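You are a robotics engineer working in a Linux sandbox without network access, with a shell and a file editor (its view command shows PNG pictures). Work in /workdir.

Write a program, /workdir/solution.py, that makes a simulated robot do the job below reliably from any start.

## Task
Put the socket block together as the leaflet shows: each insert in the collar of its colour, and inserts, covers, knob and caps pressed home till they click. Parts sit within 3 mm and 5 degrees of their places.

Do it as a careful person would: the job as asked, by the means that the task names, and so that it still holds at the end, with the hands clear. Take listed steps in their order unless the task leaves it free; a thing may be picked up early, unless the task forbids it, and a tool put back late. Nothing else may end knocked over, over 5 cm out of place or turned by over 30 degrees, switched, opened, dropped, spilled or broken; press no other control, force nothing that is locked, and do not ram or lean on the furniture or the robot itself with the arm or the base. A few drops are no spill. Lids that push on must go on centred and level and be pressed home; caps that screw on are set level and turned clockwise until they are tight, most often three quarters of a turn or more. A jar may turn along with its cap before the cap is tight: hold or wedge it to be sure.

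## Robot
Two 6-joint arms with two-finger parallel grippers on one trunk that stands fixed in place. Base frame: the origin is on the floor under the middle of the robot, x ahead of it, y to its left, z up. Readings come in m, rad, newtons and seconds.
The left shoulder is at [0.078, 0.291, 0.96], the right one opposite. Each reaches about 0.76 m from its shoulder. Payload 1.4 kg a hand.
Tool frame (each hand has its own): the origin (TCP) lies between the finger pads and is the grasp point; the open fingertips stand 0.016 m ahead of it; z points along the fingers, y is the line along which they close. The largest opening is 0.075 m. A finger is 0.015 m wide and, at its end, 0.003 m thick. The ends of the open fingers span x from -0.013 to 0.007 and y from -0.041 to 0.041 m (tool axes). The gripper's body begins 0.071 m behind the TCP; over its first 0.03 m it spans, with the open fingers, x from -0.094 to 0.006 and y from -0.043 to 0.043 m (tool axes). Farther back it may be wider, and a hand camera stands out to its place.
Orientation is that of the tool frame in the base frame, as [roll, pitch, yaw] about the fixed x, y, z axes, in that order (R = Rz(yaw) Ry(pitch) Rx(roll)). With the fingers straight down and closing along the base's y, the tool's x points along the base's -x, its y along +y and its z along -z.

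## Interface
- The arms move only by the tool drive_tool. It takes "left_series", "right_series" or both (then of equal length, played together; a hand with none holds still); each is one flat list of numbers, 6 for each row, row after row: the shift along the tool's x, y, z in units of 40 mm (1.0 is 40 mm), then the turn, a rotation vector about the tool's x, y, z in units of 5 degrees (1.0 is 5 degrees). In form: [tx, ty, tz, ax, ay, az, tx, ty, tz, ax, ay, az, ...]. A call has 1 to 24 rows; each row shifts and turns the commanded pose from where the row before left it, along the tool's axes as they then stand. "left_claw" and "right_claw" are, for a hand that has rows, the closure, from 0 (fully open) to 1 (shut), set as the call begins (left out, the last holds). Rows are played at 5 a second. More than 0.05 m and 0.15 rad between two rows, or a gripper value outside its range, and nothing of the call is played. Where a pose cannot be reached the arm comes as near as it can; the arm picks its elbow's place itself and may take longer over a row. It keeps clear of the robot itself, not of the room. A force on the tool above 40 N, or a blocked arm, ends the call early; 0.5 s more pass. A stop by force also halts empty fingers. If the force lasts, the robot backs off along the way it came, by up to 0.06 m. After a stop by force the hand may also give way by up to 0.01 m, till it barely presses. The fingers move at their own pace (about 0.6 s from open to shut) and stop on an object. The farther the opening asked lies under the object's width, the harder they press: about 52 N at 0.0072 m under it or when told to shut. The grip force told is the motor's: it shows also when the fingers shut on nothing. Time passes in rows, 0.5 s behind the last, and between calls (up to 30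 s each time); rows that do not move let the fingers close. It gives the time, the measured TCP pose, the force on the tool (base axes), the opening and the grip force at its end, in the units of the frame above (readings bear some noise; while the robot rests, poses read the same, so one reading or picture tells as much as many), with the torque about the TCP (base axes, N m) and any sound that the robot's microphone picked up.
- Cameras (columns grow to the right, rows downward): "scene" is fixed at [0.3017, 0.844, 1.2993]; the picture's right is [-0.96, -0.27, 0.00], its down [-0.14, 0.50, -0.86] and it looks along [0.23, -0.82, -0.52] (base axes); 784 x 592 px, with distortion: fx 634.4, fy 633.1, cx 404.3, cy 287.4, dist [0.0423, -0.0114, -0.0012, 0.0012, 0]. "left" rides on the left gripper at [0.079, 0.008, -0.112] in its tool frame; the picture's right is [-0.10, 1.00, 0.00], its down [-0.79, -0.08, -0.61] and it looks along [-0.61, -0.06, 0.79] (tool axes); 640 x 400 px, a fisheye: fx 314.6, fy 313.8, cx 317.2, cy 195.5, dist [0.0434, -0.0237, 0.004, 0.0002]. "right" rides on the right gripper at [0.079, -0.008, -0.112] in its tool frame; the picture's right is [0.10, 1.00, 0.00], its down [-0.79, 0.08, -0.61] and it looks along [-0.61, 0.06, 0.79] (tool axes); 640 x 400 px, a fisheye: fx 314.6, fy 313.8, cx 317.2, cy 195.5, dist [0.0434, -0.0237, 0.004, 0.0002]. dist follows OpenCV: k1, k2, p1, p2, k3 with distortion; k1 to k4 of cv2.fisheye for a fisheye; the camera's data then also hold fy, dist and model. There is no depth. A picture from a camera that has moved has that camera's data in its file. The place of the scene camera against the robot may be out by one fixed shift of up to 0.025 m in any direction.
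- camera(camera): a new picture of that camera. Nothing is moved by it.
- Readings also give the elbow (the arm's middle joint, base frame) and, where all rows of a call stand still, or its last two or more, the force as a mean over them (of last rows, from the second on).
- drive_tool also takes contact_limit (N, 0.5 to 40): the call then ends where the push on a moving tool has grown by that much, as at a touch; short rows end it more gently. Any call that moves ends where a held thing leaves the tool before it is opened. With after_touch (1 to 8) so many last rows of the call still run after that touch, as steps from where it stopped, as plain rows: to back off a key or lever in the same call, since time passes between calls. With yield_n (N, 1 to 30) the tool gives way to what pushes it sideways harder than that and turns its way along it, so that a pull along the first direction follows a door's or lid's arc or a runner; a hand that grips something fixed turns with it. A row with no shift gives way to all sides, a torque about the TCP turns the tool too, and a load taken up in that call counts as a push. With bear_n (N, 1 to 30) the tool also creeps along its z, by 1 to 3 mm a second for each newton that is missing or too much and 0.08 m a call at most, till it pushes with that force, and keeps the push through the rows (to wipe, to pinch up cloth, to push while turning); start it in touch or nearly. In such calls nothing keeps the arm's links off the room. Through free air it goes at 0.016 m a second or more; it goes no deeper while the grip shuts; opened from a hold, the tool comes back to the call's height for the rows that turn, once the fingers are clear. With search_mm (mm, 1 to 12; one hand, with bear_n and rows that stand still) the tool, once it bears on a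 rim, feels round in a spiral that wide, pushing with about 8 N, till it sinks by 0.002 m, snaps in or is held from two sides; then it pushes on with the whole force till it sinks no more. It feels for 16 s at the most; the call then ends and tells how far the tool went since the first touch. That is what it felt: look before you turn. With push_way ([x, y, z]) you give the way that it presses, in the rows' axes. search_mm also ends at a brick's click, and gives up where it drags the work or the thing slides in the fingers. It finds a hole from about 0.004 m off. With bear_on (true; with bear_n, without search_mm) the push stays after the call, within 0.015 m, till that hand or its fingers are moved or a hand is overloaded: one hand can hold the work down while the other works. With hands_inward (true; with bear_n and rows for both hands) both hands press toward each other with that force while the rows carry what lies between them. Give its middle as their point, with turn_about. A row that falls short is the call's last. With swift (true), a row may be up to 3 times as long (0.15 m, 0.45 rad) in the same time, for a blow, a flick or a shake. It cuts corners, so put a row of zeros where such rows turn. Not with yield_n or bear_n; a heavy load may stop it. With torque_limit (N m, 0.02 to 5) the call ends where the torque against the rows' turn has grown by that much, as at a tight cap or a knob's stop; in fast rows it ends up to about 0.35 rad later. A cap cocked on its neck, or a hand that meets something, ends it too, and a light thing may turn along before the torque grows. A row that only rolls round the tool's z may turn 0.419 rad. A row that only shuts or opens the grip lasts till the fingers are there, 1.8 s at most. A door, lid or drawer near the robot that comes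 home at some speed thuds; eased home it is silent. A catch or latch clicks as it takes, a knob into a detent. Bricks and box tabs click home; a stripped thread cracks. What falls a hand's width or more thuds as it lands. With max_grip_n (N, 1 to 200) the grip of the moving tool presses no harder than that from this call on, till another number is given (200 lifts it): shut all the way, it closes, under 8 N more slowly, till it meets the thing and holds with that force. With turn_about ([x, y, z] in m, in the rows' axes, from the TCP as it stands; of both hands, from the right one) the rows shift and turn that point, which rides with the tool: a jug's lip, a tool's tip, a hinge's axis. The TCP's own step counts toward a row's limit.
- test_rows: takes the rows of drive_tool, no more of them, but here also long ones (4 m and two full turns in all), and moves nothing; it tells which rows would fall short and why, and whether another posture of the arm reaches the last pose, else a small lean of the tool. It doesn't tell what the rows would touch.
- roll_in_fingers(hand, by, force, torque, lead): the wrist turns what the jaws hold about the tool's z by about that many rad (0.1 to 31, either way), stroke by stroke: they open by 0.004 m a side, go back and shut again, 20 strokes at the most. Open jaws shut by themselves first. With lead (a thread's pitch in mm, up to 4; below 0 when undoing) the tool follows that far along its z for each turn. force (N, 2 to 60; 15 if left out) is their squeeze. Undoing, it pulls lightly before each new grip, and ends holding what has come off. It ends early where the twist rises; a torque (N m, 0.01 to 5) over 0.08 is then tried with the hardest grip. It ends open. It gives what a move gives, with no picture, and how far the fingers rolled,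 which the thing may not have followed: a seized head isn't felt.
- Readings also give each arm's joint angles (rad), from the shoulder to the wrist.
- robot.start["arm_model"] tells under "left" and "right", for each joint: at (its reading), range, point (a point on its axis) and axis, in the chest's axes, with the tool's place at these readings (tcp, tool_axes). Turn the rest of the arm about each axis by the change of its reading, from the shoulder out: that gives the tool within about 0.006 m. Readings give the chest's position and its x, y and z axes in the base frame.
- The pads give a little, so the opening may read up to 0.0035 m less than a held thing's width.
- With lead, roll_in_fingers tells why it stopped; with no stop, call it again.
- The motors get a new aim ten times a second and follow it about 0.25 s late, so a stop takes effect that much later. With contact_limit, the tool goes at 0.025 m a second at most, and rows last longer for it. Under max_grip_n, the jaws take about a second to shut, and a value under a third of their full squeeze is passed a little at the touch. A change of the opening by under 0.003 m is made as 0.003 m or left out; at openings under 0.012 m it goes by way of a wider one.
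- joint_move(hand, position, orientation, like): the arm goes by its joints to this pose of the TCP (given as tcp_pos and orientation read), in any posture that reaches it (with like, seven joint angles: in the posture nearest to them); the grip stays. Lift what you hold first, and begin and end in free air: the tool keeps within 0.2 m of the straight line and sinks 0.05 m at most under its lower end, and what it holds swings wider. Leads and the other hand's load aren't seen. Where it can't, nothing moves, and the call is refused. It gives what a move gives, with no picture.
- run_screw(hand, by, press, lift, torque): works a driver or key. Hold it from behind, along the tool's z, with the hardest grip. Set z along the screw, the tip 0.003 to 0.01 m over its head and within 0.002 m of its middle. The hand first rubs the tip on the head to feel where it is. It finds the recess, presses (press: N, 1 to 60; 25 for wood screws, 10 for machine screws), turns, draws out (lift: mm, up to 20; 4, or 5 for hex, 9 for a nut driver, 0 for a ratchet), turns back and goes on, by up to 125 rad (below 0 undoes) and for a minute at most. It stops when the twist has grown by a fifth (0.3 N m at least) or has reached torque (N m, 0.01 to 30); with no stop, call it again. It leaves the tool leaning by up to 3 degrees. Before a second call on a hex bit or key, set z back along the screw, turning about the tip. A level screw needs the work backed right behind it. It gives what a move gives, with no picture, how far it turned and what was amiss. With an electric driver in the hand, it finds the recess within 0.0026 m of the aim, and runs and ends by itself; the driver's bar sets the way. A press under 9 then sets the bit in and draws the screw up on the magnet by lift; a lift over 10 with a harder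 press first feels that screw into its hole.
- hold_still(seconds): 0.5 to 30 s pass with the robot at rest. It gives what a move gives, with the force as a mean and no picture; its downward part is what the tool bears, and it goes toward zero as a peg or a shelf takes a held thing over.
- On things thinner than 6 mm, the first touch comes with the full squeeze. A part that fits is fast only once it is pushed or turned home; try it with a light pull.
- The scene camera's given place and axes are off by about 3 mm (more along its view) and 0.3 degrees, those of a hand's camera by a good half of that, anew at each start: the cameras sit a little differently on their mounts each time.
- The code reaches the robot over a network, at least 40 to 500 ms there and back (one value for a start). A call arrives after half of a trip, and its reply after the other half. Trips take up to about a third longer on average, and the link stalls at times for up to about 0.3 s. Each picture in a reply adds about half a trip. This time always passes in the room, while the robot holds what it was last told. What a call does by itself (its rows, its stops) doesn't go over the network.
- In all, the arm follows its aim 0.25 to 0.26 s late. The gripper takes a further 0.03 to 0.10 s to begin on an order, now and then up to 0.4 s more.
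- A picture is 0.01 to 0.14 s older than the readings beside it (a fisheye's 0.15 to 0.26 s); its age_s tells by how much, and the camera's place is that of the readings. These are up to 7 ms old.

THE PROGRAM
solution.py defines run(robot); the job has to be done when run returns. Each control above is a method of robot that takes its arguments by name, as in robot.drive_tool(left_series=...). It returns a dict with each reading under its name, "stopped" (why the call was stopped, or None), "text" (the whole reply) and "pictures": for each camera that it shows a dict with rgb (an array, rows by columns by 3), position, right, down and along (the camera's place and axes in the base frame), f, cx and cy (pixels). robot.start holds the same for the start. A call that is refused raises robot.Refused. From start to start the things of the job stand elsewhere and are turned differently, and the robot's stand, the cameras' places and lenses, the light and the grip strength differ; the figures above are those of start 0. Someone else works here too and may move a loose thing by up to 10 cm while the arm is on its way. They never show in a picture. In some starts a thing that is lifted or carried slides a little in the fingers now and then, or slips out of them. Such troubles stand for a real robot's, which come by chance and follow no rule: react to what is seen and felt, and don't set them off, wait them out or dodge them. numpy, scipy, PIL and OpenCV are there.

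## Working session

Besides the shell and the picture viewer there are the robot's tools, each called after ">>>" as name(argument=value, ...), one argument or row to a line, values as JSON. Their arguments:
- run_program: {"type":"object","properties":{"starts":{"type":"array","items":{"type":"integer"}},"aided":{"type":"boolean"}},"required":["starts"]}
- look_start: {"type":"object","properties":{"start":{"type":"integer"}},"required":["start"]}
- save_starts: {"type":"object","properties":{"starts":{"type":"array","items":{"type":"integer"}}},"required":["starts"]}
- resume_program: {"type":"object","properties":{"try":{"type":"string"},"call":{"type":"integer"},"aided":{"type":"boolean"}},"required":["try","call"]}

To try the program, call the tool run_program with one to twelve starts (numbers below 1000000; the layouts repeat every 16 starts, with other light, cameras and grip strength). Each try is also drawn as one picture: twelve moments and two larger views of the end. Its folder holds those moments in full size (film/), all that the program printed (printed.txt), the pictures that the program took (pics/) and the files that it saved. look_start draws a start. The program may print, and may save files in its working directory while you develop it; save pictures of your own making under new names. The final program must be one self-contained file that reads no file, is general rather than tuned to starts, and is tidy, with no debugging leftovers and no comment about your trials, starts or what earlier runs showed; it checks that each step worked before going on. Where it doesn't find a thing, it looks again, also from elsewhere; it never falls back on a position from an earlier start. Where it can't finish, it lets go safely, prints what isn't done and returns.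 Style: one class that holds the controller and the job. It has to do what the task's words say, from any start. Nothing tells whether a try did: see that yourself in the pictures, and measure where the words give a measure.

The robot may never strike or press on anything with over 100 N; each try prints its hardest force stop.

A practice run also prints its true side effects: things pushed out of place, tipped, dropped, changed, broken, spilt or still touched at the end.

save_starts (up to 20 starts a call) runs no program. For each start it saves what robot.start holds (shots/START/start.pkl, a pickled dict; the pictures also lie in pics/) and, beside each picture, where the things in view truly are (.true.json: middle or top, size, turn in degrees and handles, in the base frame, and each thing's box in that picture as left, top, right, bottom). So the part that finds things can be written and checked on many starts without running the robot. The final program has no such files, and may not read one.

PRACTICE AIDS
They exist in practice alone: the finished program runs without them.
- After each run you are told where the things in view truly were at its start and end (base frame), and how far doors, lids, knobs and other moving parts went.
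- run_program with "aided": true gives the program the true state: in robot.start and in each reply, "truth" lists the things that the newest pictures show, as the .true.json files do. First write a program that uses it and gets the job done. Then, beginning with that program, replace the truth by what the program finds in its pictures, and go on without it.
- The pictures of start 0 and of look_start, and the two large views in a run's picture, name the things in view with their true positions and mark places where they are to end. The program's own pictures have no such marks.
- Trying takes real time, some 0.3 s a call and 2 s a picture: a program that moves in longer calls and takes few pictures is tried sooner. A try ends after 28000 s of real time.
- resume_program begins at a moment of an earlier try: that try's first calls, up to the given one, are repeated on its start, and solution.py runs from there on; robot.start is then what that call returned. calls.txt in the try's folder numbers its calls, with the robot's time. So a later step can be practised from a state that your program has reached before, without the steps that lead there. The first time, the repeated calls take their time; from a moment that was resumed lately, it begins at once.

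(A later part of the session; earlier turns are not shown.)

View /workdir/v/scenes0.png

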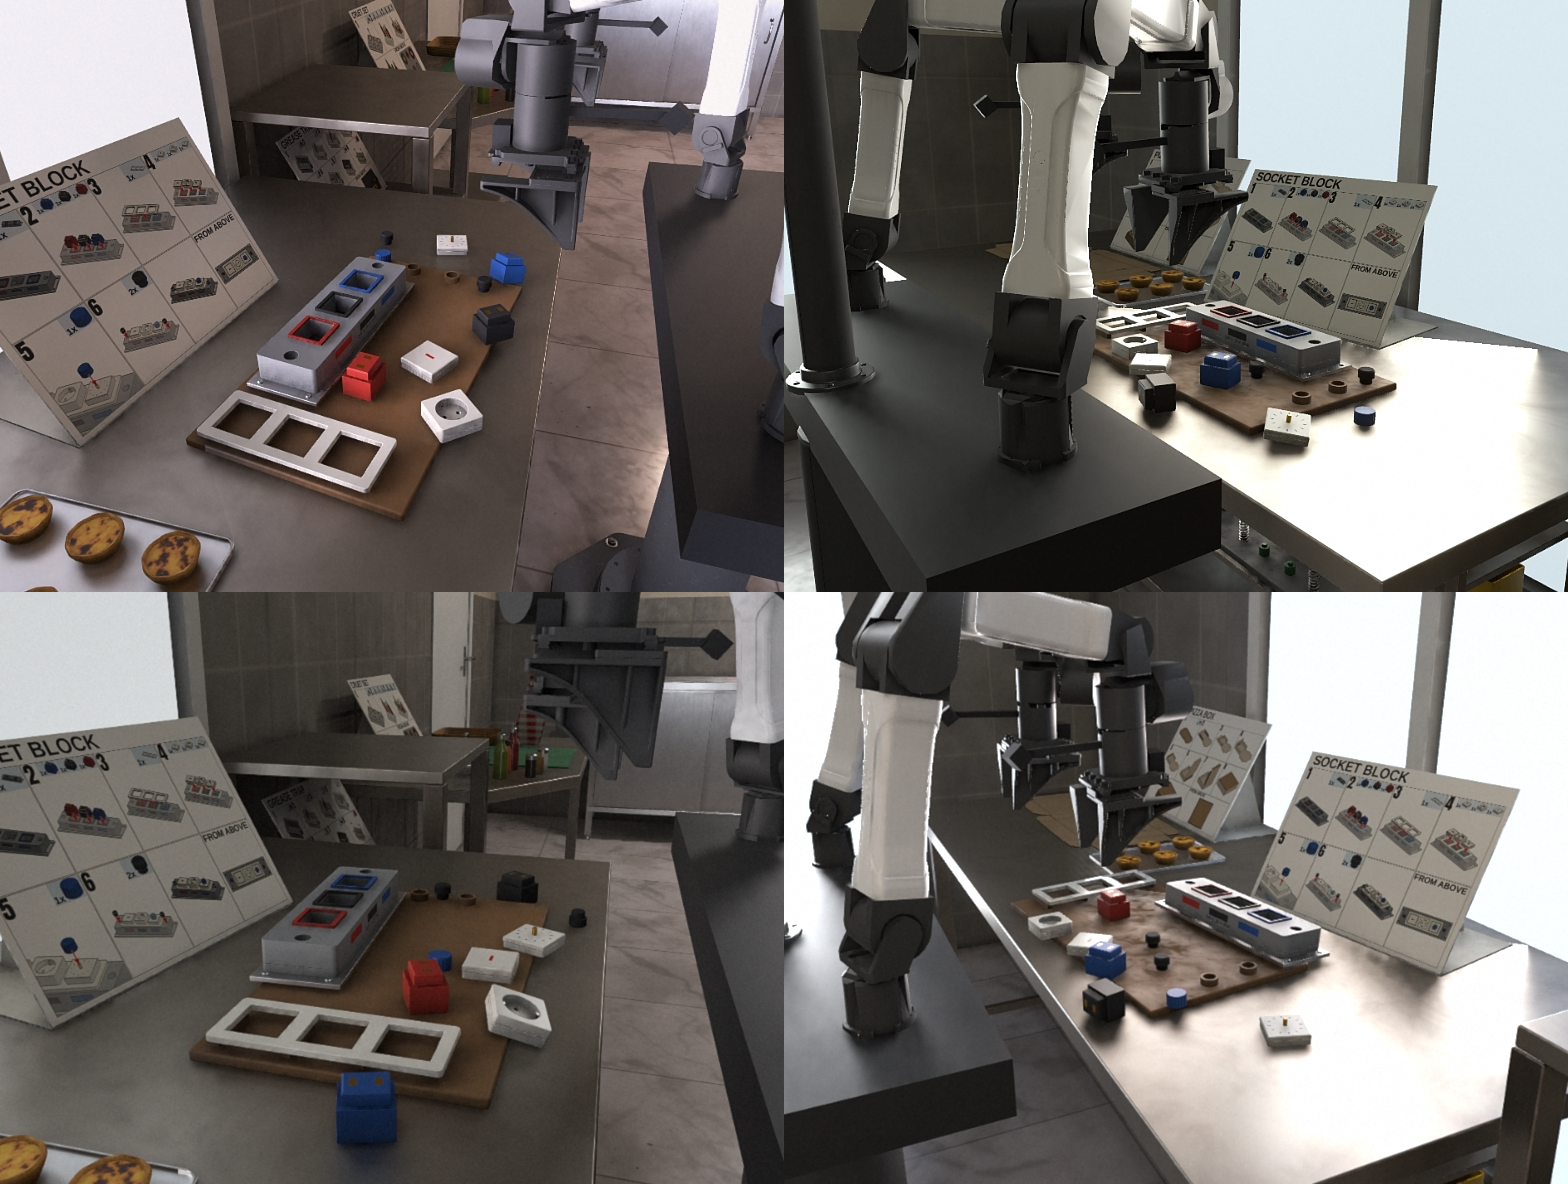

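View /workdir/v/scenes1.png

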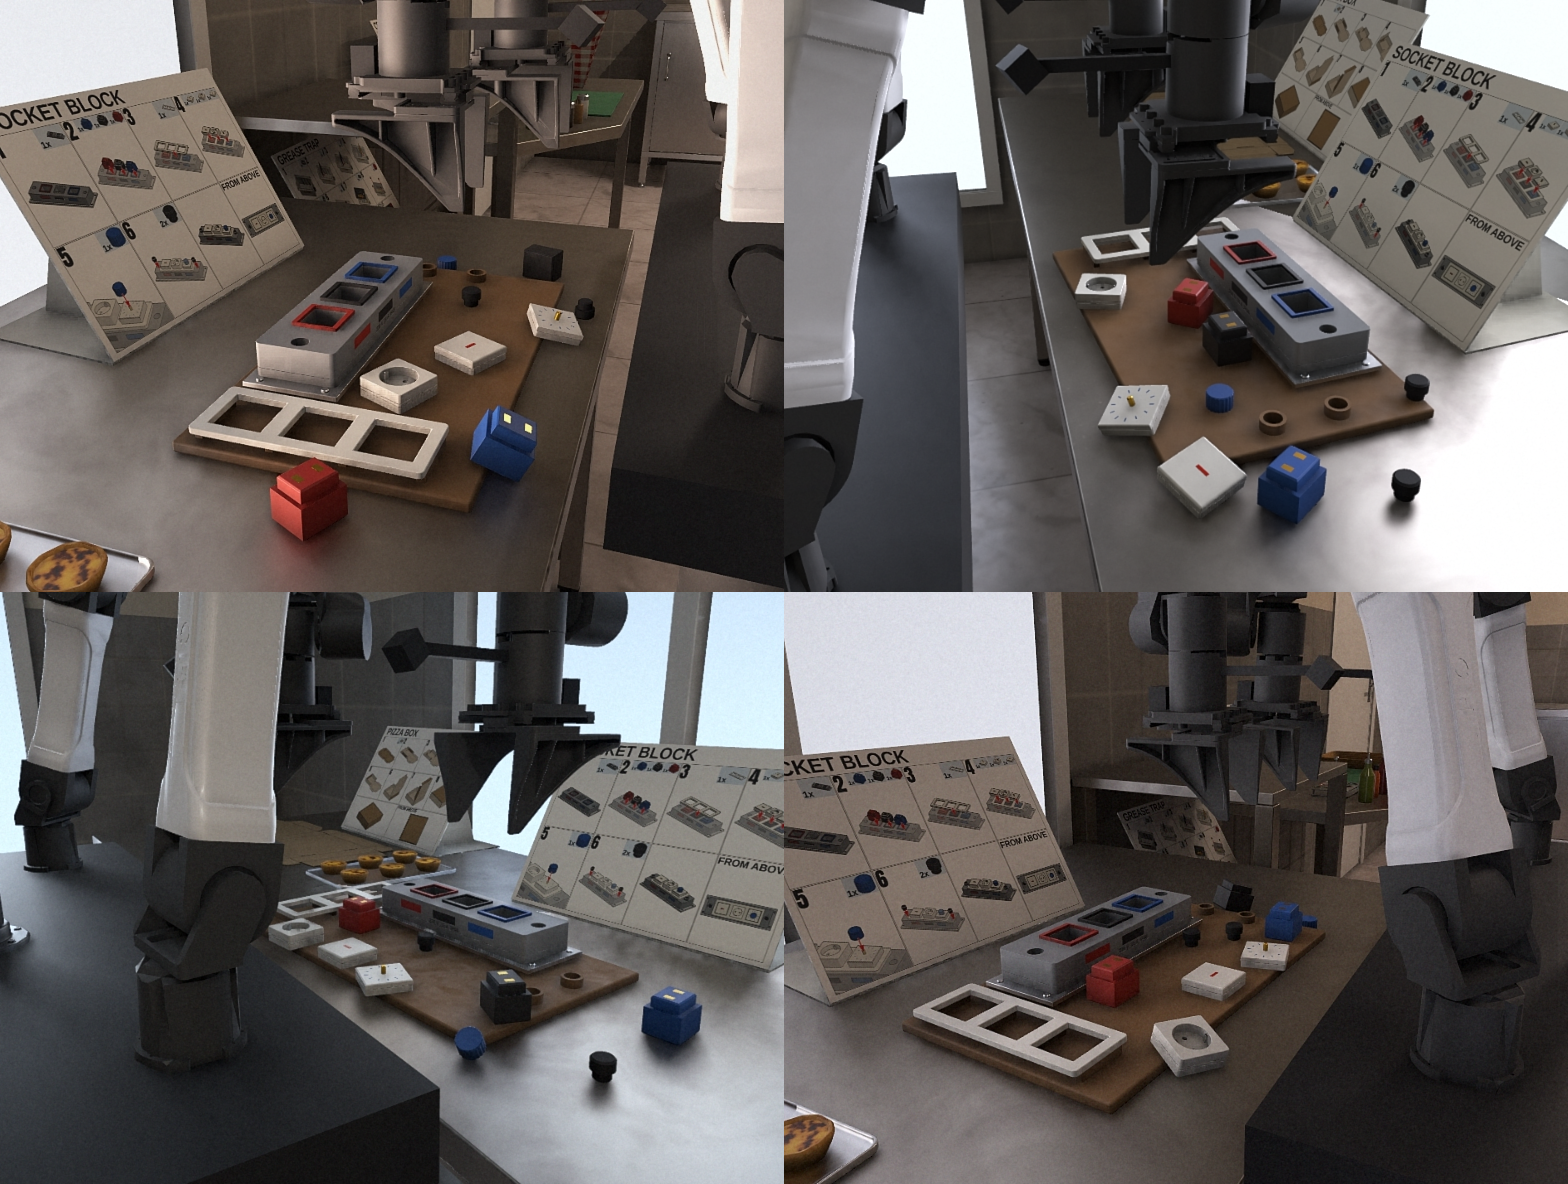

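View /workdir/v/scenes2.png

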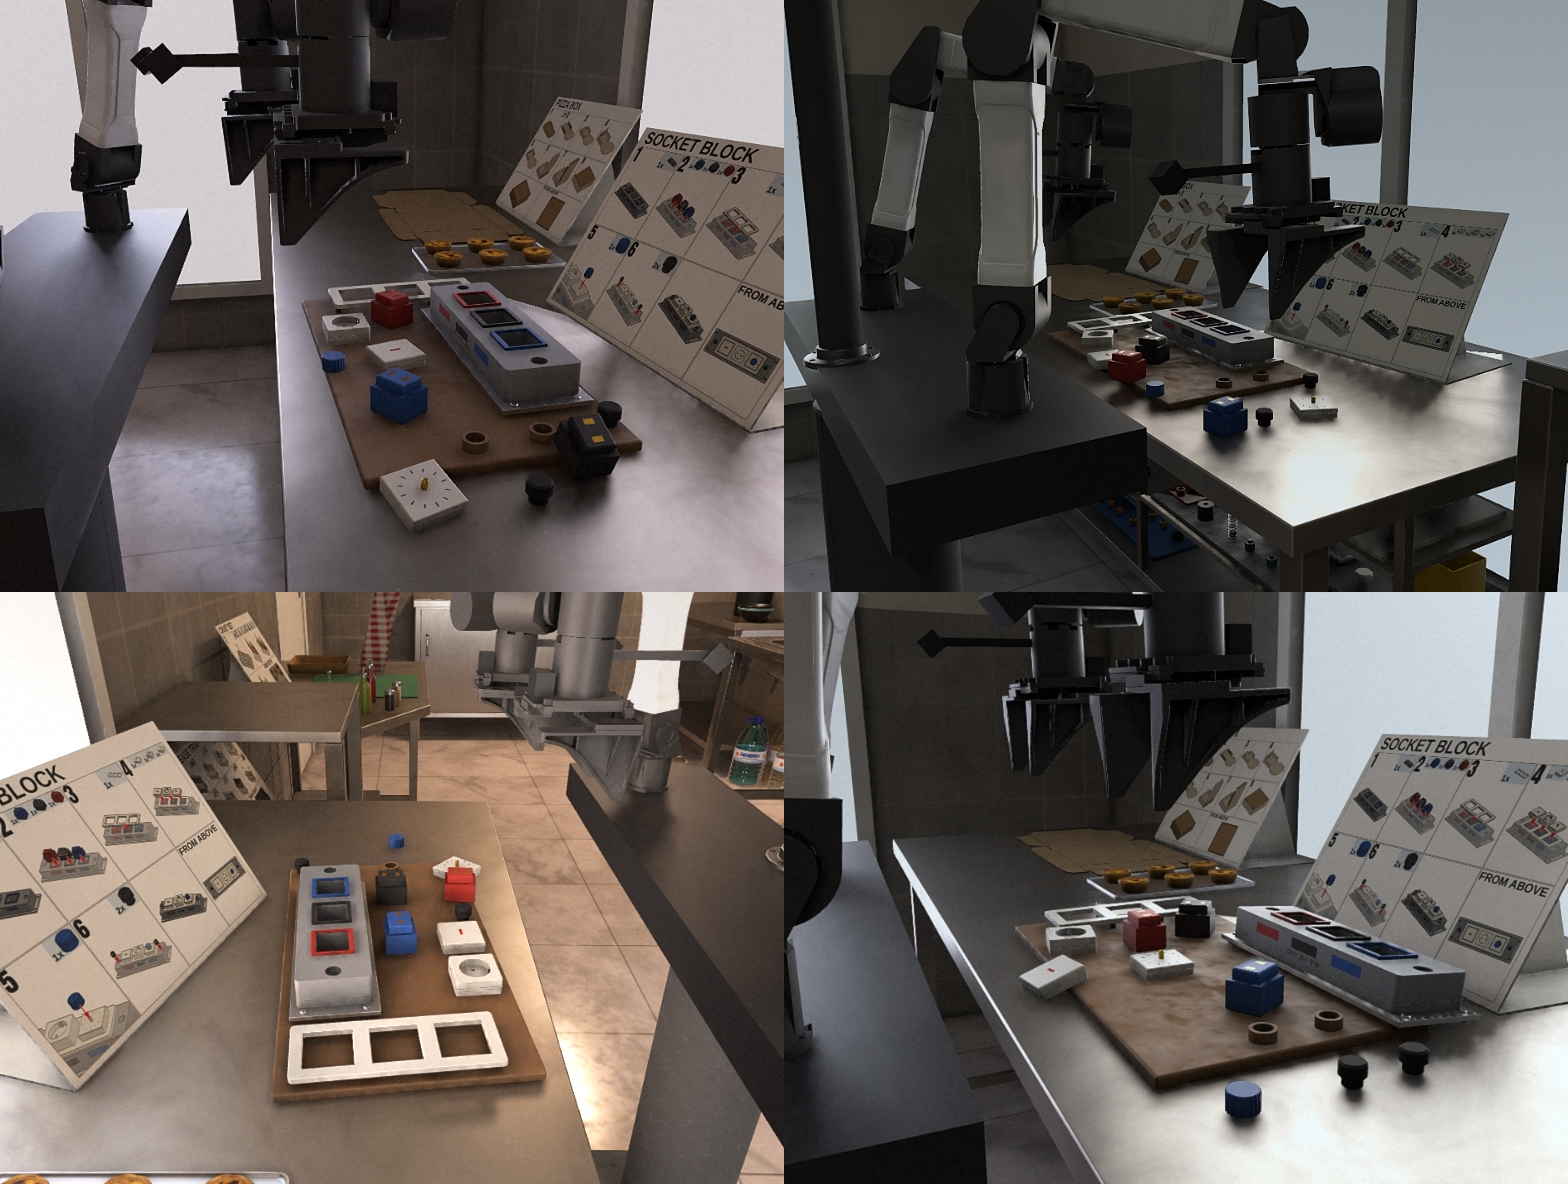

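View /workdir/v/scenes3.png

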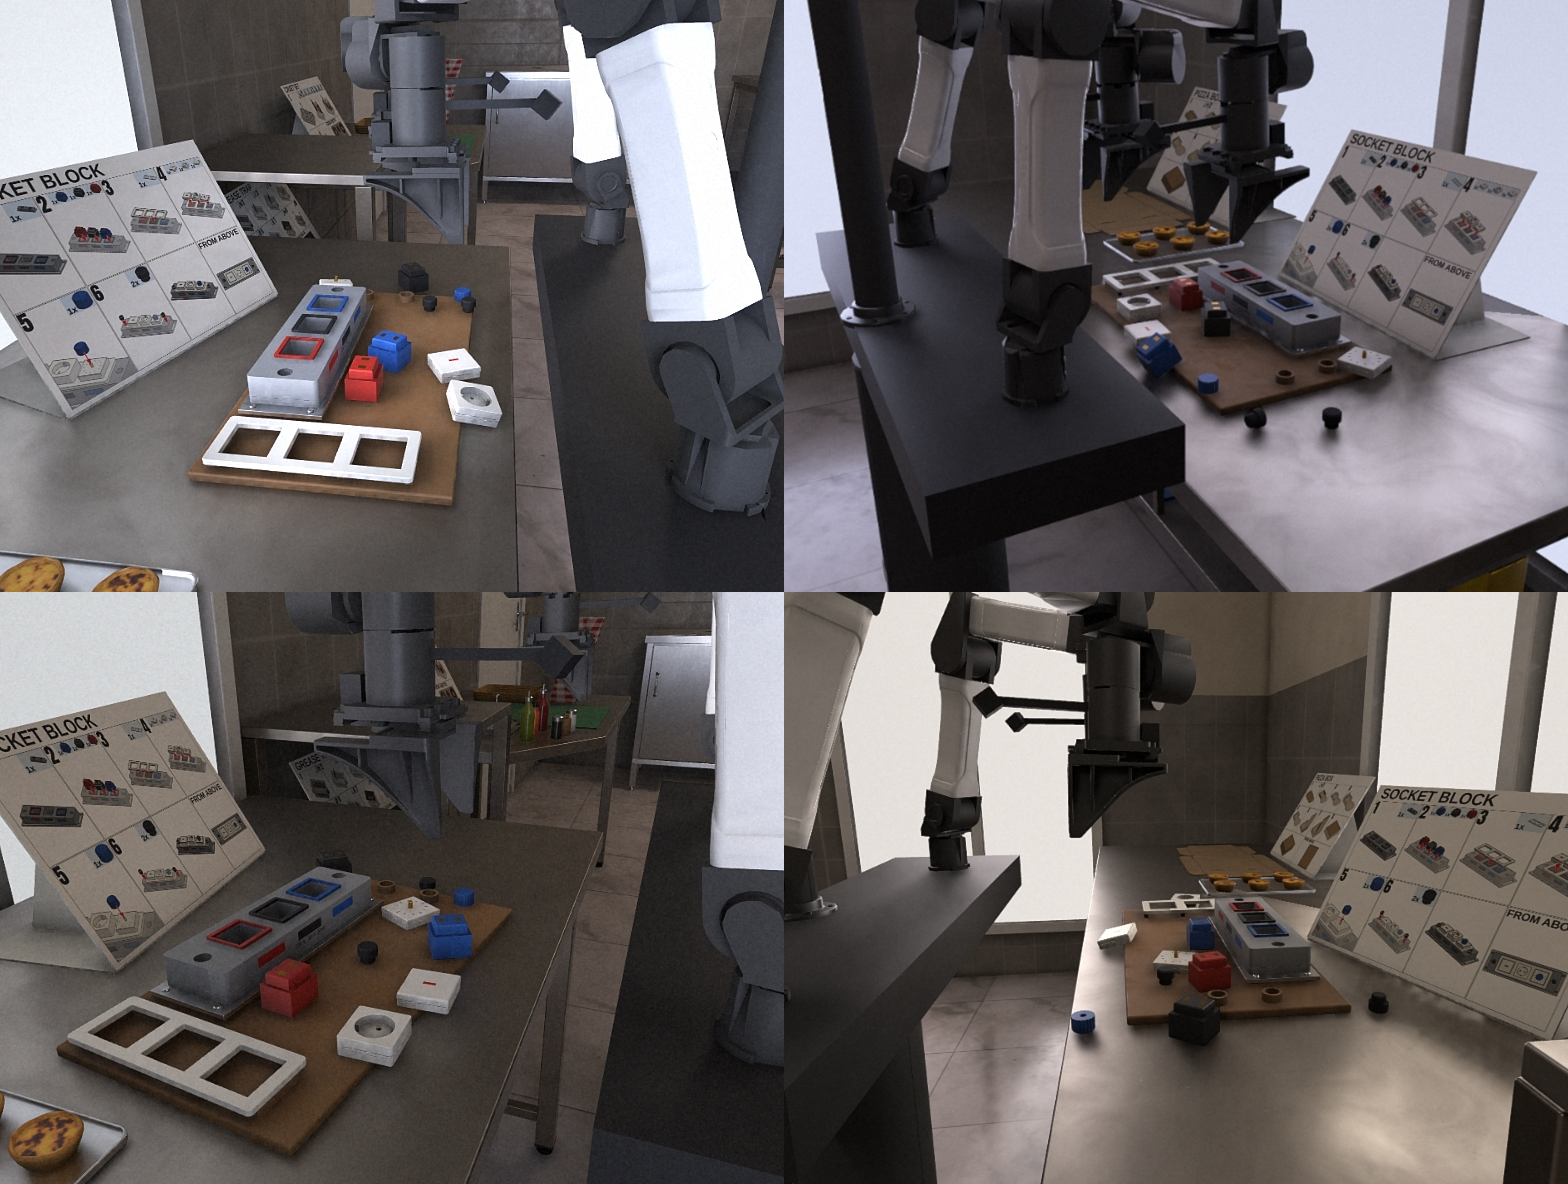

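```bash
cd /workdir; cat > tools_truth.py <<'E'
import json,glob
def truth(s):
    out={}
    for c in ('scene','left','right'):
        for t in json.load(open(f'shots/{s}/pics/000_{c}.true.json'))['things']:
            key=(t['name'],tuple(t['centre']))
            out[key]=t
    return list(out.values())
E
python3 -c "
from tools_truth import *
import pickle
for s in range(16):
    d=pickle.load(open(f'shots/{s}/start.pkl','rb'))
    print('---',s, d['left_tcp_pos'], d['right_tcp_pos'], d['pictures']['scene']['position'], d['chest position'])
    print(' | '.join('%s %s y%d t%d'%(''.join(w[:3] for w in t['name'].split()),','.join('%d'%(1000*x) for x in t['centre']),t['yaw'],t['tilt']) for t in truth(s)))
"
```

```text
--- 0 [0.2904, 0.1651, 0.9865] [0.2845, -0.4289, 0.9828] [0.3017 0.844  1.2993] [-0.0, -0.0, 0.96]
walbox 596,132,777 y-98 t0 | covfra 564,362,765 y-8 t0 | swiins 521,243,773 y-98 t0 | socins 380,81,773 y39 t0 | timins 383,-100,768 y-52 t15 | swicov 452,175,760 y153 t0 | soccov 400,275,762 y-139 t0 | timcov 499,-197,752 y-166 t0 | timkno 601,-93,760 y-136 t0 | blacap 622,-183,751 y-112 t0 | blacap 413,-42,763 y59 t0 | broparboa 525,157,751 y-98 t0
--- 1 [0.2971, 0.1501, 1.0238] [0.3086, -0.1251, 0.986] [-0.2054 -0.9129  1.1898] [-0.0, 0.0001, 0.96]
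walbox 611,56,777 y-89 t0 | covfra 545,278,765 y1 t0 | swiins 514,133,773 y-68 t0 | socins 357,-30,760 y-106 t90 | timins 465,-35,773 y115 t0 | swicov 415,76,760 y48 t0 | soccov 437,158,762 y-89 t0 | timcov 439,-210,759 y-135 t11 | timkno 554,-232,748 y-115 t0 | blacap 525,-45,763 y-171 t0 | blacap 640,-154,763 y-61 t0 | broparboa 536,70,751 y-89 t0
--- 2 [0.2375, 0.1369, 1.034] [0.2629, -0.0748, 0.9875] [0.2632 0.8048 1.1237] [0.0001, -0.0, 0.96]
walbox 580,-54,777 y-88 t0 | covfra 488,211,765 y-1 t0 | swiins 428,105,773 y114 t0 | socins 382,-278,761 y149 t0 | timins 427,304,761 y-161 t0 | swicov 376,4,760 y-91 t0 | soccov 332,121,762 y104 t20 | timcov 337,-87,764 y-113 t0 | timkno 434,10,760 y-6 t0 | blacap 485,-230,763 y59 t0 | blacap 290,-204,751 y-75 t180 | broparboa 474,3,751 y-91 t0
--- 3 [0.3153, 0.1141, 0.9877] [0.335, -0.2069, 0.9871] [ 0.0189 -1.106   1.2834] [-0.0001, 0.0001, 0.9599]
walbox 642,-29,777 y-78 t6 | covfra 493,247,765 y7 t0 | swiins 480,122,773 y-83 t0 | socins 345,-184,760 y104 t90 | timins 386,-86,773 y123 t0 | swicov 395,5,760 y49 t0 | soccov 361,103,762 y6 t0 | timcov 536,-338,752 y160 t0 | timkno 438,-220,760 y-163 t0 | blacap 466,-111,763 y-8 t0 | blacap 487,-30,763 y-120 t0 | broparboa 505,39,751 y-83 t0
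--- 4 [0.3095, 0.2461, 0.9858] [0.272, -0.0099, 0.9871] [0.1419 0.8758 1.1714] [0.0001, -0.0002, 0.96]
walbox 484,95,777 y-90 t0 | covfra 422,318,765 y0 t0 | swiins 391,405,761 y64 t0 | socins 306,-187,760 y164 t90 | timins 257,290,770 y12 t26 | swicov 334,117,760 y-117 t0 | soccov 382,215,762 y-115 t0 | timcov 259,8,761 y-70 t16 | timkno 442,-166,748 y118 t0 | blacap 234,-63,751 y169 t180 | blacap 370,-26,763 y-67 t0 | broparboa 410,110,751 y-90 t0 | tar 516,533,754 y147 t0
--- 5 [0.3316, 0.2124, 0.9866] [0.3155, -0.1069, 0.9866] [ 0.2055 -0.6649  1.2365] [-0.0, 0.0, 0.96]
walbox 518,130,777 y-84 t0 | covfra 434,346,765 y6 t0 | swiins 419,141,773 y-127 t0 | socins 437,52,773 y-84 t0 | timins 426,-173,761 y38 t0 | swicov 355,-141,756 y-61 t13 | soccov 324,215,762 y-108 t0 | timcov 315,-34,763 y-121 t17 | timkno 402,-38,760 y96 t0 | blacap 597,-74,763 y-86 t0 | blacap 524,-191,751 y4 t0 | broparboa 443,138,751 y-84 t0
--- 6 [0.263, 0.0692, 0.9873] [0.3241, -0.2726, 0.9862] [-0.0498 -0.7279  1.0937] [-0.0001, -0.0001, 0.9601]
walbox 538,11,777 y-85 t0 | covfra 456,227,765 y5 t0 | swiins 425,119,773 y-79 t0 | socins 410,-215,773 y-111 t0 | timins 540,-323,761 y-170 t0 | swicov 351,22,760 y-85 t0 | soccov 325,121,762 y7 t0 | timcov 345,-76,764 y-18 t0 | timkno 336,-248,755 y-74 t34 | blacap 453,-9,763 y76 t0 | blacap 412,-345,751 y-76 t0 | broparboa 463,19,751 y-85 t0
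--- 7 [0.3152, 0.1081, 0.987] [0.3154, -0.1069, 0.9862] [0.0273 0.7654 1.1297] [-0.0001, 0.0001, 0.9599]
walbox 525,43,777 y-94 t0 | covfra 480,270,765 y-4 t0 | swiins 444,150,773 y-94 t0 | socins 456,-216,767 y55 t19 | timins 341,-127,773 y92 t0 | swicov 354,72,760 y-94 t0 | soccov 312,215,760 y-31 t15 | timcov 330,-31,764 y-165 t0 | timkno 328,-197,748 y-120 t0 | blacap 437,-32,763 y-4 t0 | blacap 396,-81,763 y22 t0 | broparboa 452,64,751 y-94 t0
--- 8 [0.2691, 0.0488, 0.9866] [0.319, -0.2311, 0.9859] [ 0.3092 -0.8314  1.1354] [-0.0002, 0.0001, 0.9601]
walbox 572,-34,777 y-86 t0 | covfra 496,184,765 y4 t0 | swiins 462,96,773 y-63 t0 | socins 582,-286,768 y94 t24 | timins 426,-165,773 y-54 t0 | swicov 445,-35,760 y16 t0 | soccov 394,60,762 y-86 t0 | timcov 421,-315,758 y-159 t13 | timkno 368,-41,760 y139 t0 | blacap 632,-229,763 y89 t0 | blacap 522,-324,751 y39 t0 | broparboa 497,-24,751 y-86 t0
--- 9 [0.2987, 0.1529, 0.9877] [0.261, -0.4659, 0.9843] [-0.1915 -1.0902  1.1563] [-0.0002, -0.0001, 0.9601]
walbox 587,112,777 y-91 t0 | covfra 530,336,765 y-1 t0 | swiins 374,25,773 y114 t0 | socins 457,90,773 y121 t0 | timins 395,-227,761 y12 t0 | swicov 385,119,760 y-97 t0 | soccov 426,245,762 y-118 t0 | timcov 545,-232,752 y156 t0 | timkno 374,-68,760 y17 t0 | blacap 616,-141,751 y-40 t0 | blacap 453,-237,751 y-78 t0 | broparboa 513,129,751 y-91 t0
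--- 10 [0.2569, 0.0968, 1.012] [0.2858, -0.1708, 0.986] [0.4657 0.7855 1.2548] [0.0001, -0.0001, 0.96]
walbox 571,39,777 y-83 t0 | covfra 482,253,765 y7 t0 | swiins 391,-95,773 y177 t0 | socins 496,-84,773 y4 t0 | timins 481,43,773 y-83 t0 | swicov 398,32,760 y-83 t0 | soccov 387,122,762 y-83 t0 | timcov 391,-171,764 y-41 t0 | timkno 492,-308,748 y18 t0 | blacap 644,-172,763 y28 t0 | blacap 391,-26,763 y82 t0 | broparboa 496,45,751 y-83 t0
--- 11 [0.3173, 0.1083, 0.9872] [0.317, -0.2328, 0.9871] [ 0.1069 -0.7576  1.0531] [0.0001, -0.0, 0.9599]
walbox 608,-78,775 y-87 t6 | covfra 481,230,765 y0 t0 | swiins 454,107,773 y-90 t0 | socins 535,130,773 y-37 t0 | timins 477,-129,773 y30 t0 | swicov 317,30,757 y99 t17 | soccov 369,138,762 y170 t0 | timcov 438,13,764 y89 t0 | timkno 379,-283,748 y26 t0 | blacap 478,-286,751 y2 t0 | blacap 540,-286,751 y-96 t0 | broparboa 470,22,751 y-90 t0
--- 12 [0.271, 0.0408, 0.9868] [0.3277, -0.2193, 0.9863] [0.2326 0.7203 1.2   ] [-0.0001, -0.0001, 0.9598]
walbox 477,-39,777 y-90 t0 | covfra 415,184,765 y0 t0 | swiins 389,49,773 y-90 t0 | socins 378,-329,761 y-56 t0 | timins 369,-26,773 y-21 t0 | swicov 281,-22,760 y26 t0 | soccov 251,65,759 y104 t16 | timcov 512,-287,761 y-71 t15 | timkno 284,-262,760 y-142 t0 | blacap 335,-211,763 y-72 t0 | blacap 272,-215,763 y-105 t0 | broparboa 403,-24,751 y-90 t0
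--- 13 [0.2711, 0.0381, 0.9868] [0.3199, -0.2274, 0.9859] [-0.156  -1.0263  1.2602] [-0.0001, -0.0001, 0.9601]
walbox 527,-27,777 y-91 t0 | covfra 468,197,765 y-1 t0 | swiins 439,75,773 y-91 t0 | socins 428,-43,773 y-114 t0 | timins 296,-106,769 y2 t27 | swicov 324,-17,760 y-95 t0 | soccov 356,81,762 y-91 t0 | timcov 547,-249,764 y-67 t0 | timkno 321,-204,760 y-171 t0 | blacap 332,-300,752 y96 t90 | blacap 417,-343,751 y38 t0 | broparboa 453,-10,751 y-91 t0
--- 14 [0.317, 0.2349, 0.9863] [0.2969, -0.4028, 1.0069] [0.1479 0.7831 1.1734] [-0.0001, -0.0, 0.96]
walbox 566,128,777 y-97 t0 | covfra 532,357,765 y-7 t0 | swiins 490,239,773 y-97 t0 | socins 598,-80,773 y40 t0 | timins 369,70,773 y-151 t0 | swicov 357,173,760 y-177 t0 | soccov 378,271,762 y-89 t0 | timcov 446,-3,764 y-30 t0 | timkno 393,-72,760 y45 t0 | blacap 460,-111,751 y-67 t0 | blacap 450,127,763 y152 t0 | broparboa 494,153,751 y-97 t0 | tar 566,483,754 y147 t0
--- 15 [0.3042, 0.1384, 0.9862] [0.3136, -0.1181, 0.9866] [ 0.3642 -0.7735  1.0697] [-0.0001, 0.0002, 0.96]
walbox 584,95,777 y-90 t0 | covfra 522,318,765 y0 t0 | swiins 483,-58,773 y14 t0 | socins 447,-173,761 y-37 t0 | timins 495,110,773 y-90 t0 | swicov 361,165,758 y165 t17 | soccov 507,412,750 y-17 t0 | timcov 446,21,764 y-20 t0 | timkno 319,-138,748 y-68 t180 | blacap 425,-43,763 y0 t0 | blacap 686,-135,751 y17 t180 | broparboa 510,110,751 y-90 t0
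```

```bash
cd /workdir; cat > devlib.py <<'E'
import numpy as np, cv2, pickle, time
from scipy.spatial.transform import Rotation as Rot
def rpy2R(o): return Rot.from_euler('xyz', o).as_matrix()
def Rz(a): return Rot.from_rotvec([0,0,a]).as_matrix()
def Ry(a): return Rot.from_rotvec([0,a,0]).as_matrix()
def Rx(a): return Rot.from_rotvec([a,0,0]).as_matrix()
DOWN=np.diag([-1.,1,-1])
def toolR(yaw,tilt,roll=0): return Rz(np.radians(yaw))@Ry(-np.radians(tilt))@DOWN@Rz(np.radians(roll))
class Dev:
    def __init__(s,robot):
        s.r=robot; s.last=robot.start; s.log=[]
        s.cmd={h:(np.array(s.last[h+'_tcp_pos']),rpy2R(s.last[h+'_orientation'])) for h in('left','right')}
    def meas(s,h): return np.array(s.last[h+'_tcp_pos']),rpy2R(s.last[h+'_orientation'])
    def go(s,h,p,R,step=0.03,astep=0.12,still=1,**kw):
        p0,R0=s.cmd[h]; p=np.array(p,float)
        rv=Rot.from_matrix(R0.T@R).as_rotvec()
        n=max(1,int(np.ceil(max(np.linalg.norm(p-p0)/step,np.linalg.norm(rv)/astep))))
        rows=[];Rc=R0
        for i in range(n):
            rows.append(np.r_[Rc.T@(p-p0)/n/0.04,np.degrees(rv/n)/5]); Rc=Rc@Rot.from_rotvec(rv/n).as_matrix()
        rows+=[np.zeros(6)]*still
        for i in range(0,len(rows),24):
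            s.last=s.r.drive_tool(**{h+'_series':[float(x) for x in np.ravel(rows[i:i+24])]},**kw)
        s.cmd[h]=(p,R)
        pm,Rm=s.meas(h)
        print(h,'t',s.last['t'],'err mm',np.round(1000*(pm-p),1),'deg',np.round(np.degrees(Rot.from_matrix(Rm@R.T).as_rotvec()),1),'F',s.last[h+'_contact_force'],s.last['stopped'],list(s.last['pictures']))
        return s.last
    def pic(s,c,tag=''):
        r=s.r.camera(camera=c); s.log.append((tag,c,r)); return r
    def save(s,name='log.pkl'): pickle.dump((s.r.start,s.log),open(name,'wb'))
E
cat devlib.py > solution.py; cat >> solution.py <<'E'
def run(robot):
    d=Dev(robot)
    r=d.go('left',[0.35,0.2,0.98],toolR(0,0)); print(r['text']); print(r.keys())
    r=d.go('left',[0.35,0.2,0.98],toolR(0,0))
    r=d.go('left',[0.35,0.2,0.98],toolR(0,0))
    r=d.pic('left'); print(r['text']); print(r.keys())
    d.go('left',[0.55,0.16,0.93],toolR(0,40)); d.pic('left')
    d.go('left',[0.60,0.16,0.90],toolR(0,30)); d.pic('left')
    d.go('left',[0.45,0.10,0.90],toolR(0,-10)); d.pic('left')
    d.go('left',[0.45,0.10,0.86],toolR(0,0)); d.pic('left')
    print(robot.test_rows(left_series=[-5,0,0,0,0,0])['text'])
    d.save()
E
```

```text
(no output)
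```

>>> run_program(
  starts=[4],
  aided=true,
)

```text
start 4: the program ran to its end; ended at 13 s after 13 calls; force stops 0; side effects: none; picture: runs/002_start4/film.png
truly, at the start (base frame, m): wall box middle [0.484, 0.095, 0.777], turned -90.0 degrees; cover frame middle [0.422, 0.318, 0.765], turned 0.0 degrees; switch insert middle [0.391, 0.405, 0.761], turned 64.0 degrees; socket insert middle [0.306, -0.187, 0.76], turned 164.0 degrees; timer insert middle [0.257, 0.29, 0.77], turned 12.0 degrees; switch cover middle [0.334, 0.117, 0.76], turned -117.0 degrees; socket cover middle [0.382, 0.215, 0.762], turned -115.0 degrees; timer cover middle [0.259, 0.008, 0.761], turned -70.0 degrees; timer knob middle [0.442, -0.166, 0.748], turned 118.0 degrees; blanking cap middle [0.234, -0.063, 0.751], turned 169.0 degrees; blanking cap middle [0.37, -0.026, 0.763], turned -67.0 degrees; brown parts board middle [0.41, 0.11, 0.751], turned -90.0 degrees; tart middle [0.516, 0.533, 0.754], turned 147.0 degrees
truly, at the end (base frame, m): wall box middle [0.484, 0.095, 0.777], turned -90.0 degrees; cover frame middle [0.422, 0.318, 0.765], turned 0.0 degrees; switch insert middle [0.391, 0.405, 0.761], turned 64.0 degrees; socket insert middle [0.306, -0.187, 0.76], turned 164.0 degrees; timer insert middle [0.257, 0.29, 0.77], turned 12.0 degrees; switch cover middle [0.334, 0.117, 0.76], turned -117.0 degrees; socket cover middle [0.382, 0.215, 0.762], turned -115.0 degrees; timer cover middle [0.259, 0.008, 0.761], turned -70.0 degrees; timer knob middle [0.442, -0.166, 0.748], turned 118.0 degrees; blanking cap middle [0.234, -0.063, 0.751], turned 169.0 degrees; blanking cap middle [0.37, -0.026, 0.763], turned -67.0 degrees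; brown parts board middle [0.41, 0.11, 0.751], turned -90.0 degrees; socket block leaflet middle [0.787, 0.02, 0.873], turned -94.0 degrees; tart middle [0.516, 0.533, 0.754], turned 147.0 degrees; tart middle [0.6, 0.532, 0.754], turned -99.0 degrees
left t 1.5 err mm [0.1 2.2 0.9] deg [-0.1 -0.3 -0. ] F [-2.7, 0.4, -0.5] None []
t: 1.5
left_tcp_pos: [0.3501, 0.2022, 0.9809]
left_orientation: [-3.14, 0.005, -3.142]
left_contact_force: [-2.7, 0.4, -0.5]
left_ft_torque: [0.01, 0.01, -0.03]
left_grip_width: 0.075
left_grip_force: 0.2
left_joint angles: [0.284, 0.286, 0.0, 1.492, 1.358, 1.571, 0.286]
left_elbow: [0.151, 0.2732, 1.2128]
right_tcp_pos: [0.2721, -0.0099, 0.9871]
right_orientation: [3.131, -0.002, -3.14]
right_contact_force: [0.7, 0.0, -0.8]
right_ft_torque: [0.01, 0.02, 0.01]
right_grip_width: 0.075
right_grip_force: 0.2
right_joint angles: [0.845, 0.45, 0.0, 1.243, 1.442, 1.562, 0.841]
right_elbow: [0.1499, -0.1989, 1.198]
left joints allow a turn about the tool's z of: [2.443, -1.745]
chest position: [0.0001, -0.0002, 0.96]
chest axes: [[1.0, 0.0, 0.0], [0.0, 1.0, 0.0], [0.0, 0.0, 1.0]]
dict_keys(['stopped', 'text', 't', 'left_tcp_pos', 'left_orientation', 'left_contact_force', 'left_ft_torque', 'left_grip_width', 'left_grip_force', 'left_joint angles', 'left_elbow', 'right_tcp_pos', 'right_orientation', 'right_contact_force', 'right_ft_torque', 'right_grip_width', 'right_grip_force', 'right_joint angles', 'right_elbow', "left joints allow a turn about the tool's z of", 'chest position', 'chest axes', 'truth', 'pictures'])
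left t 2.7 err mm [0.2 2.2 0.9] deg [-0.1 -0.3 -0. ] F [-2.7, 1.6, -0.7] None []
left t 3.8 err mm [0.2 2.1 1. ] deg [-0.1 -0.3 -0. ] F [-2.6, 1.7, -0.8] None []
taken
dict_keys(['stopped', 'text', 'taken', 'truth', 'pictures'])
left t 6.8 err mm [0.1 0.8 7.5] deg [-0.6 -0.3  0.1] F [-1.0, 0.0, 1.0] None []
left t 8.5 err mm [-2.4 -0.6  5.6] deg [-0.3 -0.9  0. ] F [-4.8, 0.4, -0.8] None []
left t 10.7 err mm [61.  17.6 -3.5] deg [ -1.1 -16.5  -0.1] F [-0.8, 0.4, -1.2] None []
left t 12.4 err mm [60.2 19.5 -0.7] deg [ -0.2 -13.2   0.1] F [4.8, -1.6, 0.8] None []
left hand would fall short: row 1 (row 1: the arm can't take that pose from this posture; short by 0.154 m and 0.0 rad; no clear posture reaches the last pose from here)
```

```bash
cd /workdir; ls -R runs/002_start4 | head -50; cut -c1-400 runs/002_start4/calls.txt; python3 -c "
import cv2,glob,numpy as np
fs=sorted(glob.glob('runs/002_start4/pics/*left.png')); print(fs)
ims=[cv2.imread(f) for f in fs][-4:]
cv2.imwrite('v/a.png', np.vstack([np.hstack(ims[:2]),np.hstack(ims[2:])]))
"
```

```text
runs/002_start4:
calls.txt
film
film.png
log.pkl
pics
printed.txt
solution.py

runs/002_start4/film:
00_0s.png
01_0s.png
02_7s.png
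03_7s.png
04_7s.png
05_7s.png
06_12s.png
07_12s.png
08_12s.png
09_12s.png
10_13s.png
11_13s.png

runs/002_start4/pics:
000_left.json
000_left.png
000_right.json
000_right.png
000_scene.json
000_scene.png
004_left.json
004_left.png
007_left.json
007_left.png
009_left.json
009_left.png
011_left.json
011_left.png
014_left.json
014_left.png
1 1.5 s drive_tool
2 2.7 s drive_tool
3 3.8 s drive_tool
4 4.1 s camera
5 6.8 s drive_tool
6 7.0 s camera
7 8.5 s drive_tool
8 8.8 s camera
9 10.7 s drive_tool
10 10.9 s camera
11 12.4 s drive_tool
12 12.7 s camera
13 13.1 s test_rows
['runs/002_start4/pics/000_left.png', 'runs/002_start4/pics/004_left.png', 'runs/002_start4/pics/007_left.png', 'runs/002_start4/pics/009_left.png', 'runs/002_start4/pics/011_left.png', 'runs/002_start4/pics/014_left.png']
```

View /workdir/v/a.png

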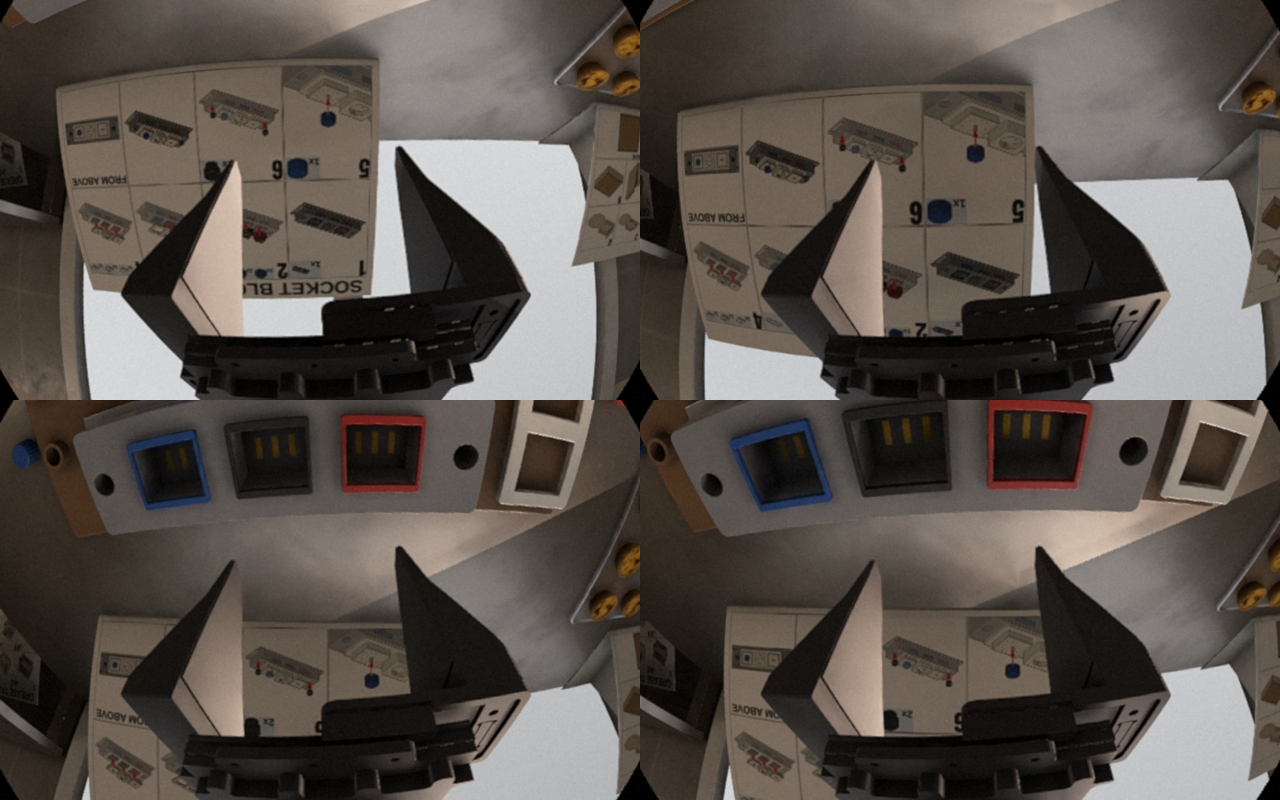

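```bash
cd /workdir; cat >> devlib.py <<'E'
class Kin:
    J=[0,1,3,4,5,6]
    def __init__(s,start,h):
        m=start['arm_model'][h]; c=np.array(start['chest position'])
        s.at=np.array(m['at'])[s.J]; s.rng=np.array(m['range'])[s.J]
        s.pt=np.array(m['point'])[s.J]+c; s.ax=np.array(m['axis'])[s.J]; s.ax/=np.linalg.norm(s.ax,axis=1)[:,None]
        s.tcp=np.array(m['tcp'])+c; s.R=Rot.from_matrix(np.array(m['tool_axes']).T).as_matrix()
    def fk(s,q,jac=False):
        R=np.eye(3);t=np.zeros(3);P=[];A=[]
        for p,a,d in zip(s.pt,s.ax,q-s.at):
            P.append(R@p+t);A.append(R@a)
            r=cv2.Rodrigues(a*d)[0]; t=t+R@(p-r@p); R=R@r
        p=R@s.tcp+t
        if jac:
            A=np.array(A); return p,R@s.R,np.vstack([np.cross(A,p-np.array(P)).T,A.T])
        return p,R@s.R
    def ik(s,p,R,q=None):
        q=s.at.copy() if q is None else q.copy()
        for i in range(60):
            p0,R0,J=s.fk(q,True)
            e=np.r_[p-p0,0.2*cv2.Rodrigues(R@R0.T)[0].ravel()]; J[3:]*=0.2
            if np.linalg.norm(e)<1e-4: break
            dq=J.T@np.linalg.solve(J@J.T+1e-4*np.eye(6),e)
            dq*=min(1,0.4/np.abs(dq).max())
            q=np.clip(q+dq,s.rng[:,0],s.rng[:,1])
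        return q,np.linalg.norm(e)
E
python3 - <<'E'
from devlib import *
st,log=pickle.load(open('runs/002_start4/log.pkl','rb'))
k=Kin(st,'left')
print(k.fk(np.array([0.284, 0.286, 1.492, 1.358, 1.571, 0.286])))
np.set_printoptions(precision=3,suppress=True,linewidth=150)
for h in('left','right'):
    k=Kin(st,h)
    q=np.array([0,0,np.pi/2,0,np.pi/2,0]);print(h,k.fk(q,True))
k=Kin(st,'left')
for z in (0.76,0.80,0.85,0.90):
  for tilt in (-30,-15,0,10,20,30,40,60,90):
    ok=[x for x in np.arange(0.15,0.85,0.01) if k.ik(np.array([x,0.3,z]),toolR(0,tilt))[1]<1e-3]
    print(z,tilt,(round(min(ok),2),round(max(ok),2)) if ok else None,end=' | ')
  print()
print(log[0][2]['taken'],log[0][2]['truth'][:1])
E
```

```text
(array([0.35010087, 0.20230796, 0.98103279]), array([[-0.99998448, -0.00201921,  0.00519337],
       [-0.00202608,  0.99999708, -0.00131862],
       [-0.00519069, -0.00132912, -0.99998564]]))
left (array([0.565, 0.3  , 1.24 ]), array([[-0., -0.,  1.],
       [ 0.,  1.,  0.],
       [-1.,  0., -0.]]), array([[ 0.   ,  0.28 ,  0.016, -0.044, -0.   ,  0.   ],
       [-0.505,  0.   ,  0.   , -0.   ,  0.166, -0.044],
       [ 0.   , -0.485, -0.485, -0.24 ,  0.   ,  0.   ],
       [ 0.   , -0.   , -0.   , -0.   ,  0.   , -1.   ],
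       [ 0.   ,  1.   ,  1.   ,  1.   ,  0.   , -0.   ],
       [-1.   ,  0.   , -0.   ,  0.   ,  1.   ,  0.   ]]))
right (array([ 0.565, -0.3  ,  1.24 ]), array([[ 0.,  0.,  1.],
       [-0.,  1., -0.],
       [-1., -0.,  0.]]), array([[-0.   ,  0.28 ,  0.016, -0.044, -0.   , -0.   ],
       [ 0.505,  0.   ,  0.   , -0.   , -0.166,  0.044],
       [ 0.   , -0.485, -0.485, -0.24 , -0.   , -0.   ],
       [ 0.   , -0.   , -0.   , -0.   ,  0.   ,  1.   ],
       [ 0.   ,  1.   ,  1.   ,  1.   ,  0.   ,  0.   ],
       [ 1.   ,  0.   ,  0.   ,  0.   , -1.   ,  0.   ]]))
0.76 -30 (np.float64(0.15), np.float64(0.41)) | 0.76 -15 (np.float64(0.15), np.float64(0.48)) | 0.76 0 (np.float64(0.15), np.float64(0.55)) | 0.76 10 (np.float64(0.16), np.float64(0.59)) | 0.76 20 (np.float64(0.2), np.float64(0.63)) | 0.76 30 (np.float64(0.25), np.float64(0.67)) | 0.76 40 (np.float64(0.29), np.float64(0.71)) | 0.76 60 (np.float64(0.38), np.float64(0.78)) | 0.76 90 (np.float64(0.64), np.float64(0.81)) | 
0.8 -30 (np.float64(0.15), np.float64(0.4)) | 0.8 -15 (np.float64(0.15), np.float64(0.48)) | 0.8 0 (np.float64(0.15), np.float64(0.54)) | 0.8 10 (np.float64(0.15), np.float64(0.58)) | 0.8 20 (np.float64(0.15), np.float64(0.63)) | 0.8 30 (np.float64(0.21), np.float64(0.67)) | 0.8 40 (np.float64(0.27), np.float64(0.71)) | 0.8 60 (np.float64(0.36), np.float64(0.78)) | 0.8 90 (np.float64(0.62), np.float64(0.82)) | 
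0.85 -30 (np.float64(0.15), np.float64(0.37)) | 0.85 -15 (np.float64(0.15), np.float64(0.46)) | 0.85 0 (np.float64(0.15), np.float64(0.53)) | 0.85 10 (np.float64(0.15), np.float64(0.57)) | 0.85 20 (np.float64(0.15), np.float64(0.62)) | 0.85 30 (np.float64(0.15), np.float64(0.66)) | 0.85 40 (np.float64(0.18), np.float64(0.7)) | 0.85 60 (np.float64(0.34), np.float64(0.78)) | 0.85 90 (np.float64(0.59), np.float64(0.83)) | 
0.9 -30 (np.float64(0.15), np.float64(0.32)) | 0.9 -15 (np.float64(0.15), np.float64(0.42)) | 0.9 0 (np.float64(0.15), np.float64(0.51)) | 0.9 10 (np.float64(0.15), np.float64(0.56)) | 0.9 20 (np.float64(0.15), np.float64(0.6)) | 0.9 30 (np.float64(0.15), np.float64(0.65)) | 0.9 40 (np.float64(0.15), np.float64(0.69)) | 0.9 60 (np.float64(0.24), np.float64(0.77)) | 0.9 90 (np.float64(0.53), np.float64(0.83)) | 
 [{'name': 'wall box', 'centre': [0.484, 0.095, 0.777], 'size': [0.32, 0.104, 0.051], 'yaw': -90.0, 'tilt': 0, 'foot_top_z': [0.752, 0.803]}]
```

```bash
cd /workdir; python3 - <<'E'
from devlib import *
st,log=pickle.load(open('runs/002_start4/log.pkl','rb'))
print([t for t in log[2][2]['truth'] if 'leaf' in t['name']])
E
cat devlib.py > solution.py; cat >> solution.py <<'E'
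def run(robot):
    d=Dev(robot)
    d.go('right',[0.3,-0.3,0.98],toolR(0,0))
    d.go('left',[0.55,0.16,0.96],toolR(0,60))
    for p in ([0.72,0.15,0.90],[0.72,0.05,0.90]):
        d.go('left',p,toolR(0,70)); d.pic('left')
    for p in ([0.76,0.05,0.99],[0.76,0.15,0.99]):
        d.go('left',p,toolR(0,70)); d.pic('left')
    d.go('left',[0.55,0.2,0.96],toolR(0,60))
    d.go('left',[0.35,0.3,0.98],toolR(0,0))
    d.go('right',[0.55,-0.16,0.96],toolR(0,60))
    for p in ([0.71,-0.12,0.90],[0.72,-0.04,0.90]):
        d.go('right',p,toolR(0,70)); d.pic('right')
    for p in ([0.75,-0.04,0.99],[0.75,-0.12,0.99]):
        d.go('right',p,toolR(0,70)); d.pic('right')
    d.go('right',[0.55,-0.16,0.96],toolR(0,60))
    d.save()
E
```

```text
[{'name': 'socket block leaflet', 'centre': [0.787, 0.02, 0.873], 'size': [0.42, 0.193, 0.265], 'yaw': -94.0, 'tilt': 0, 'foot_top_z': [0.74, 1.005]}]
```

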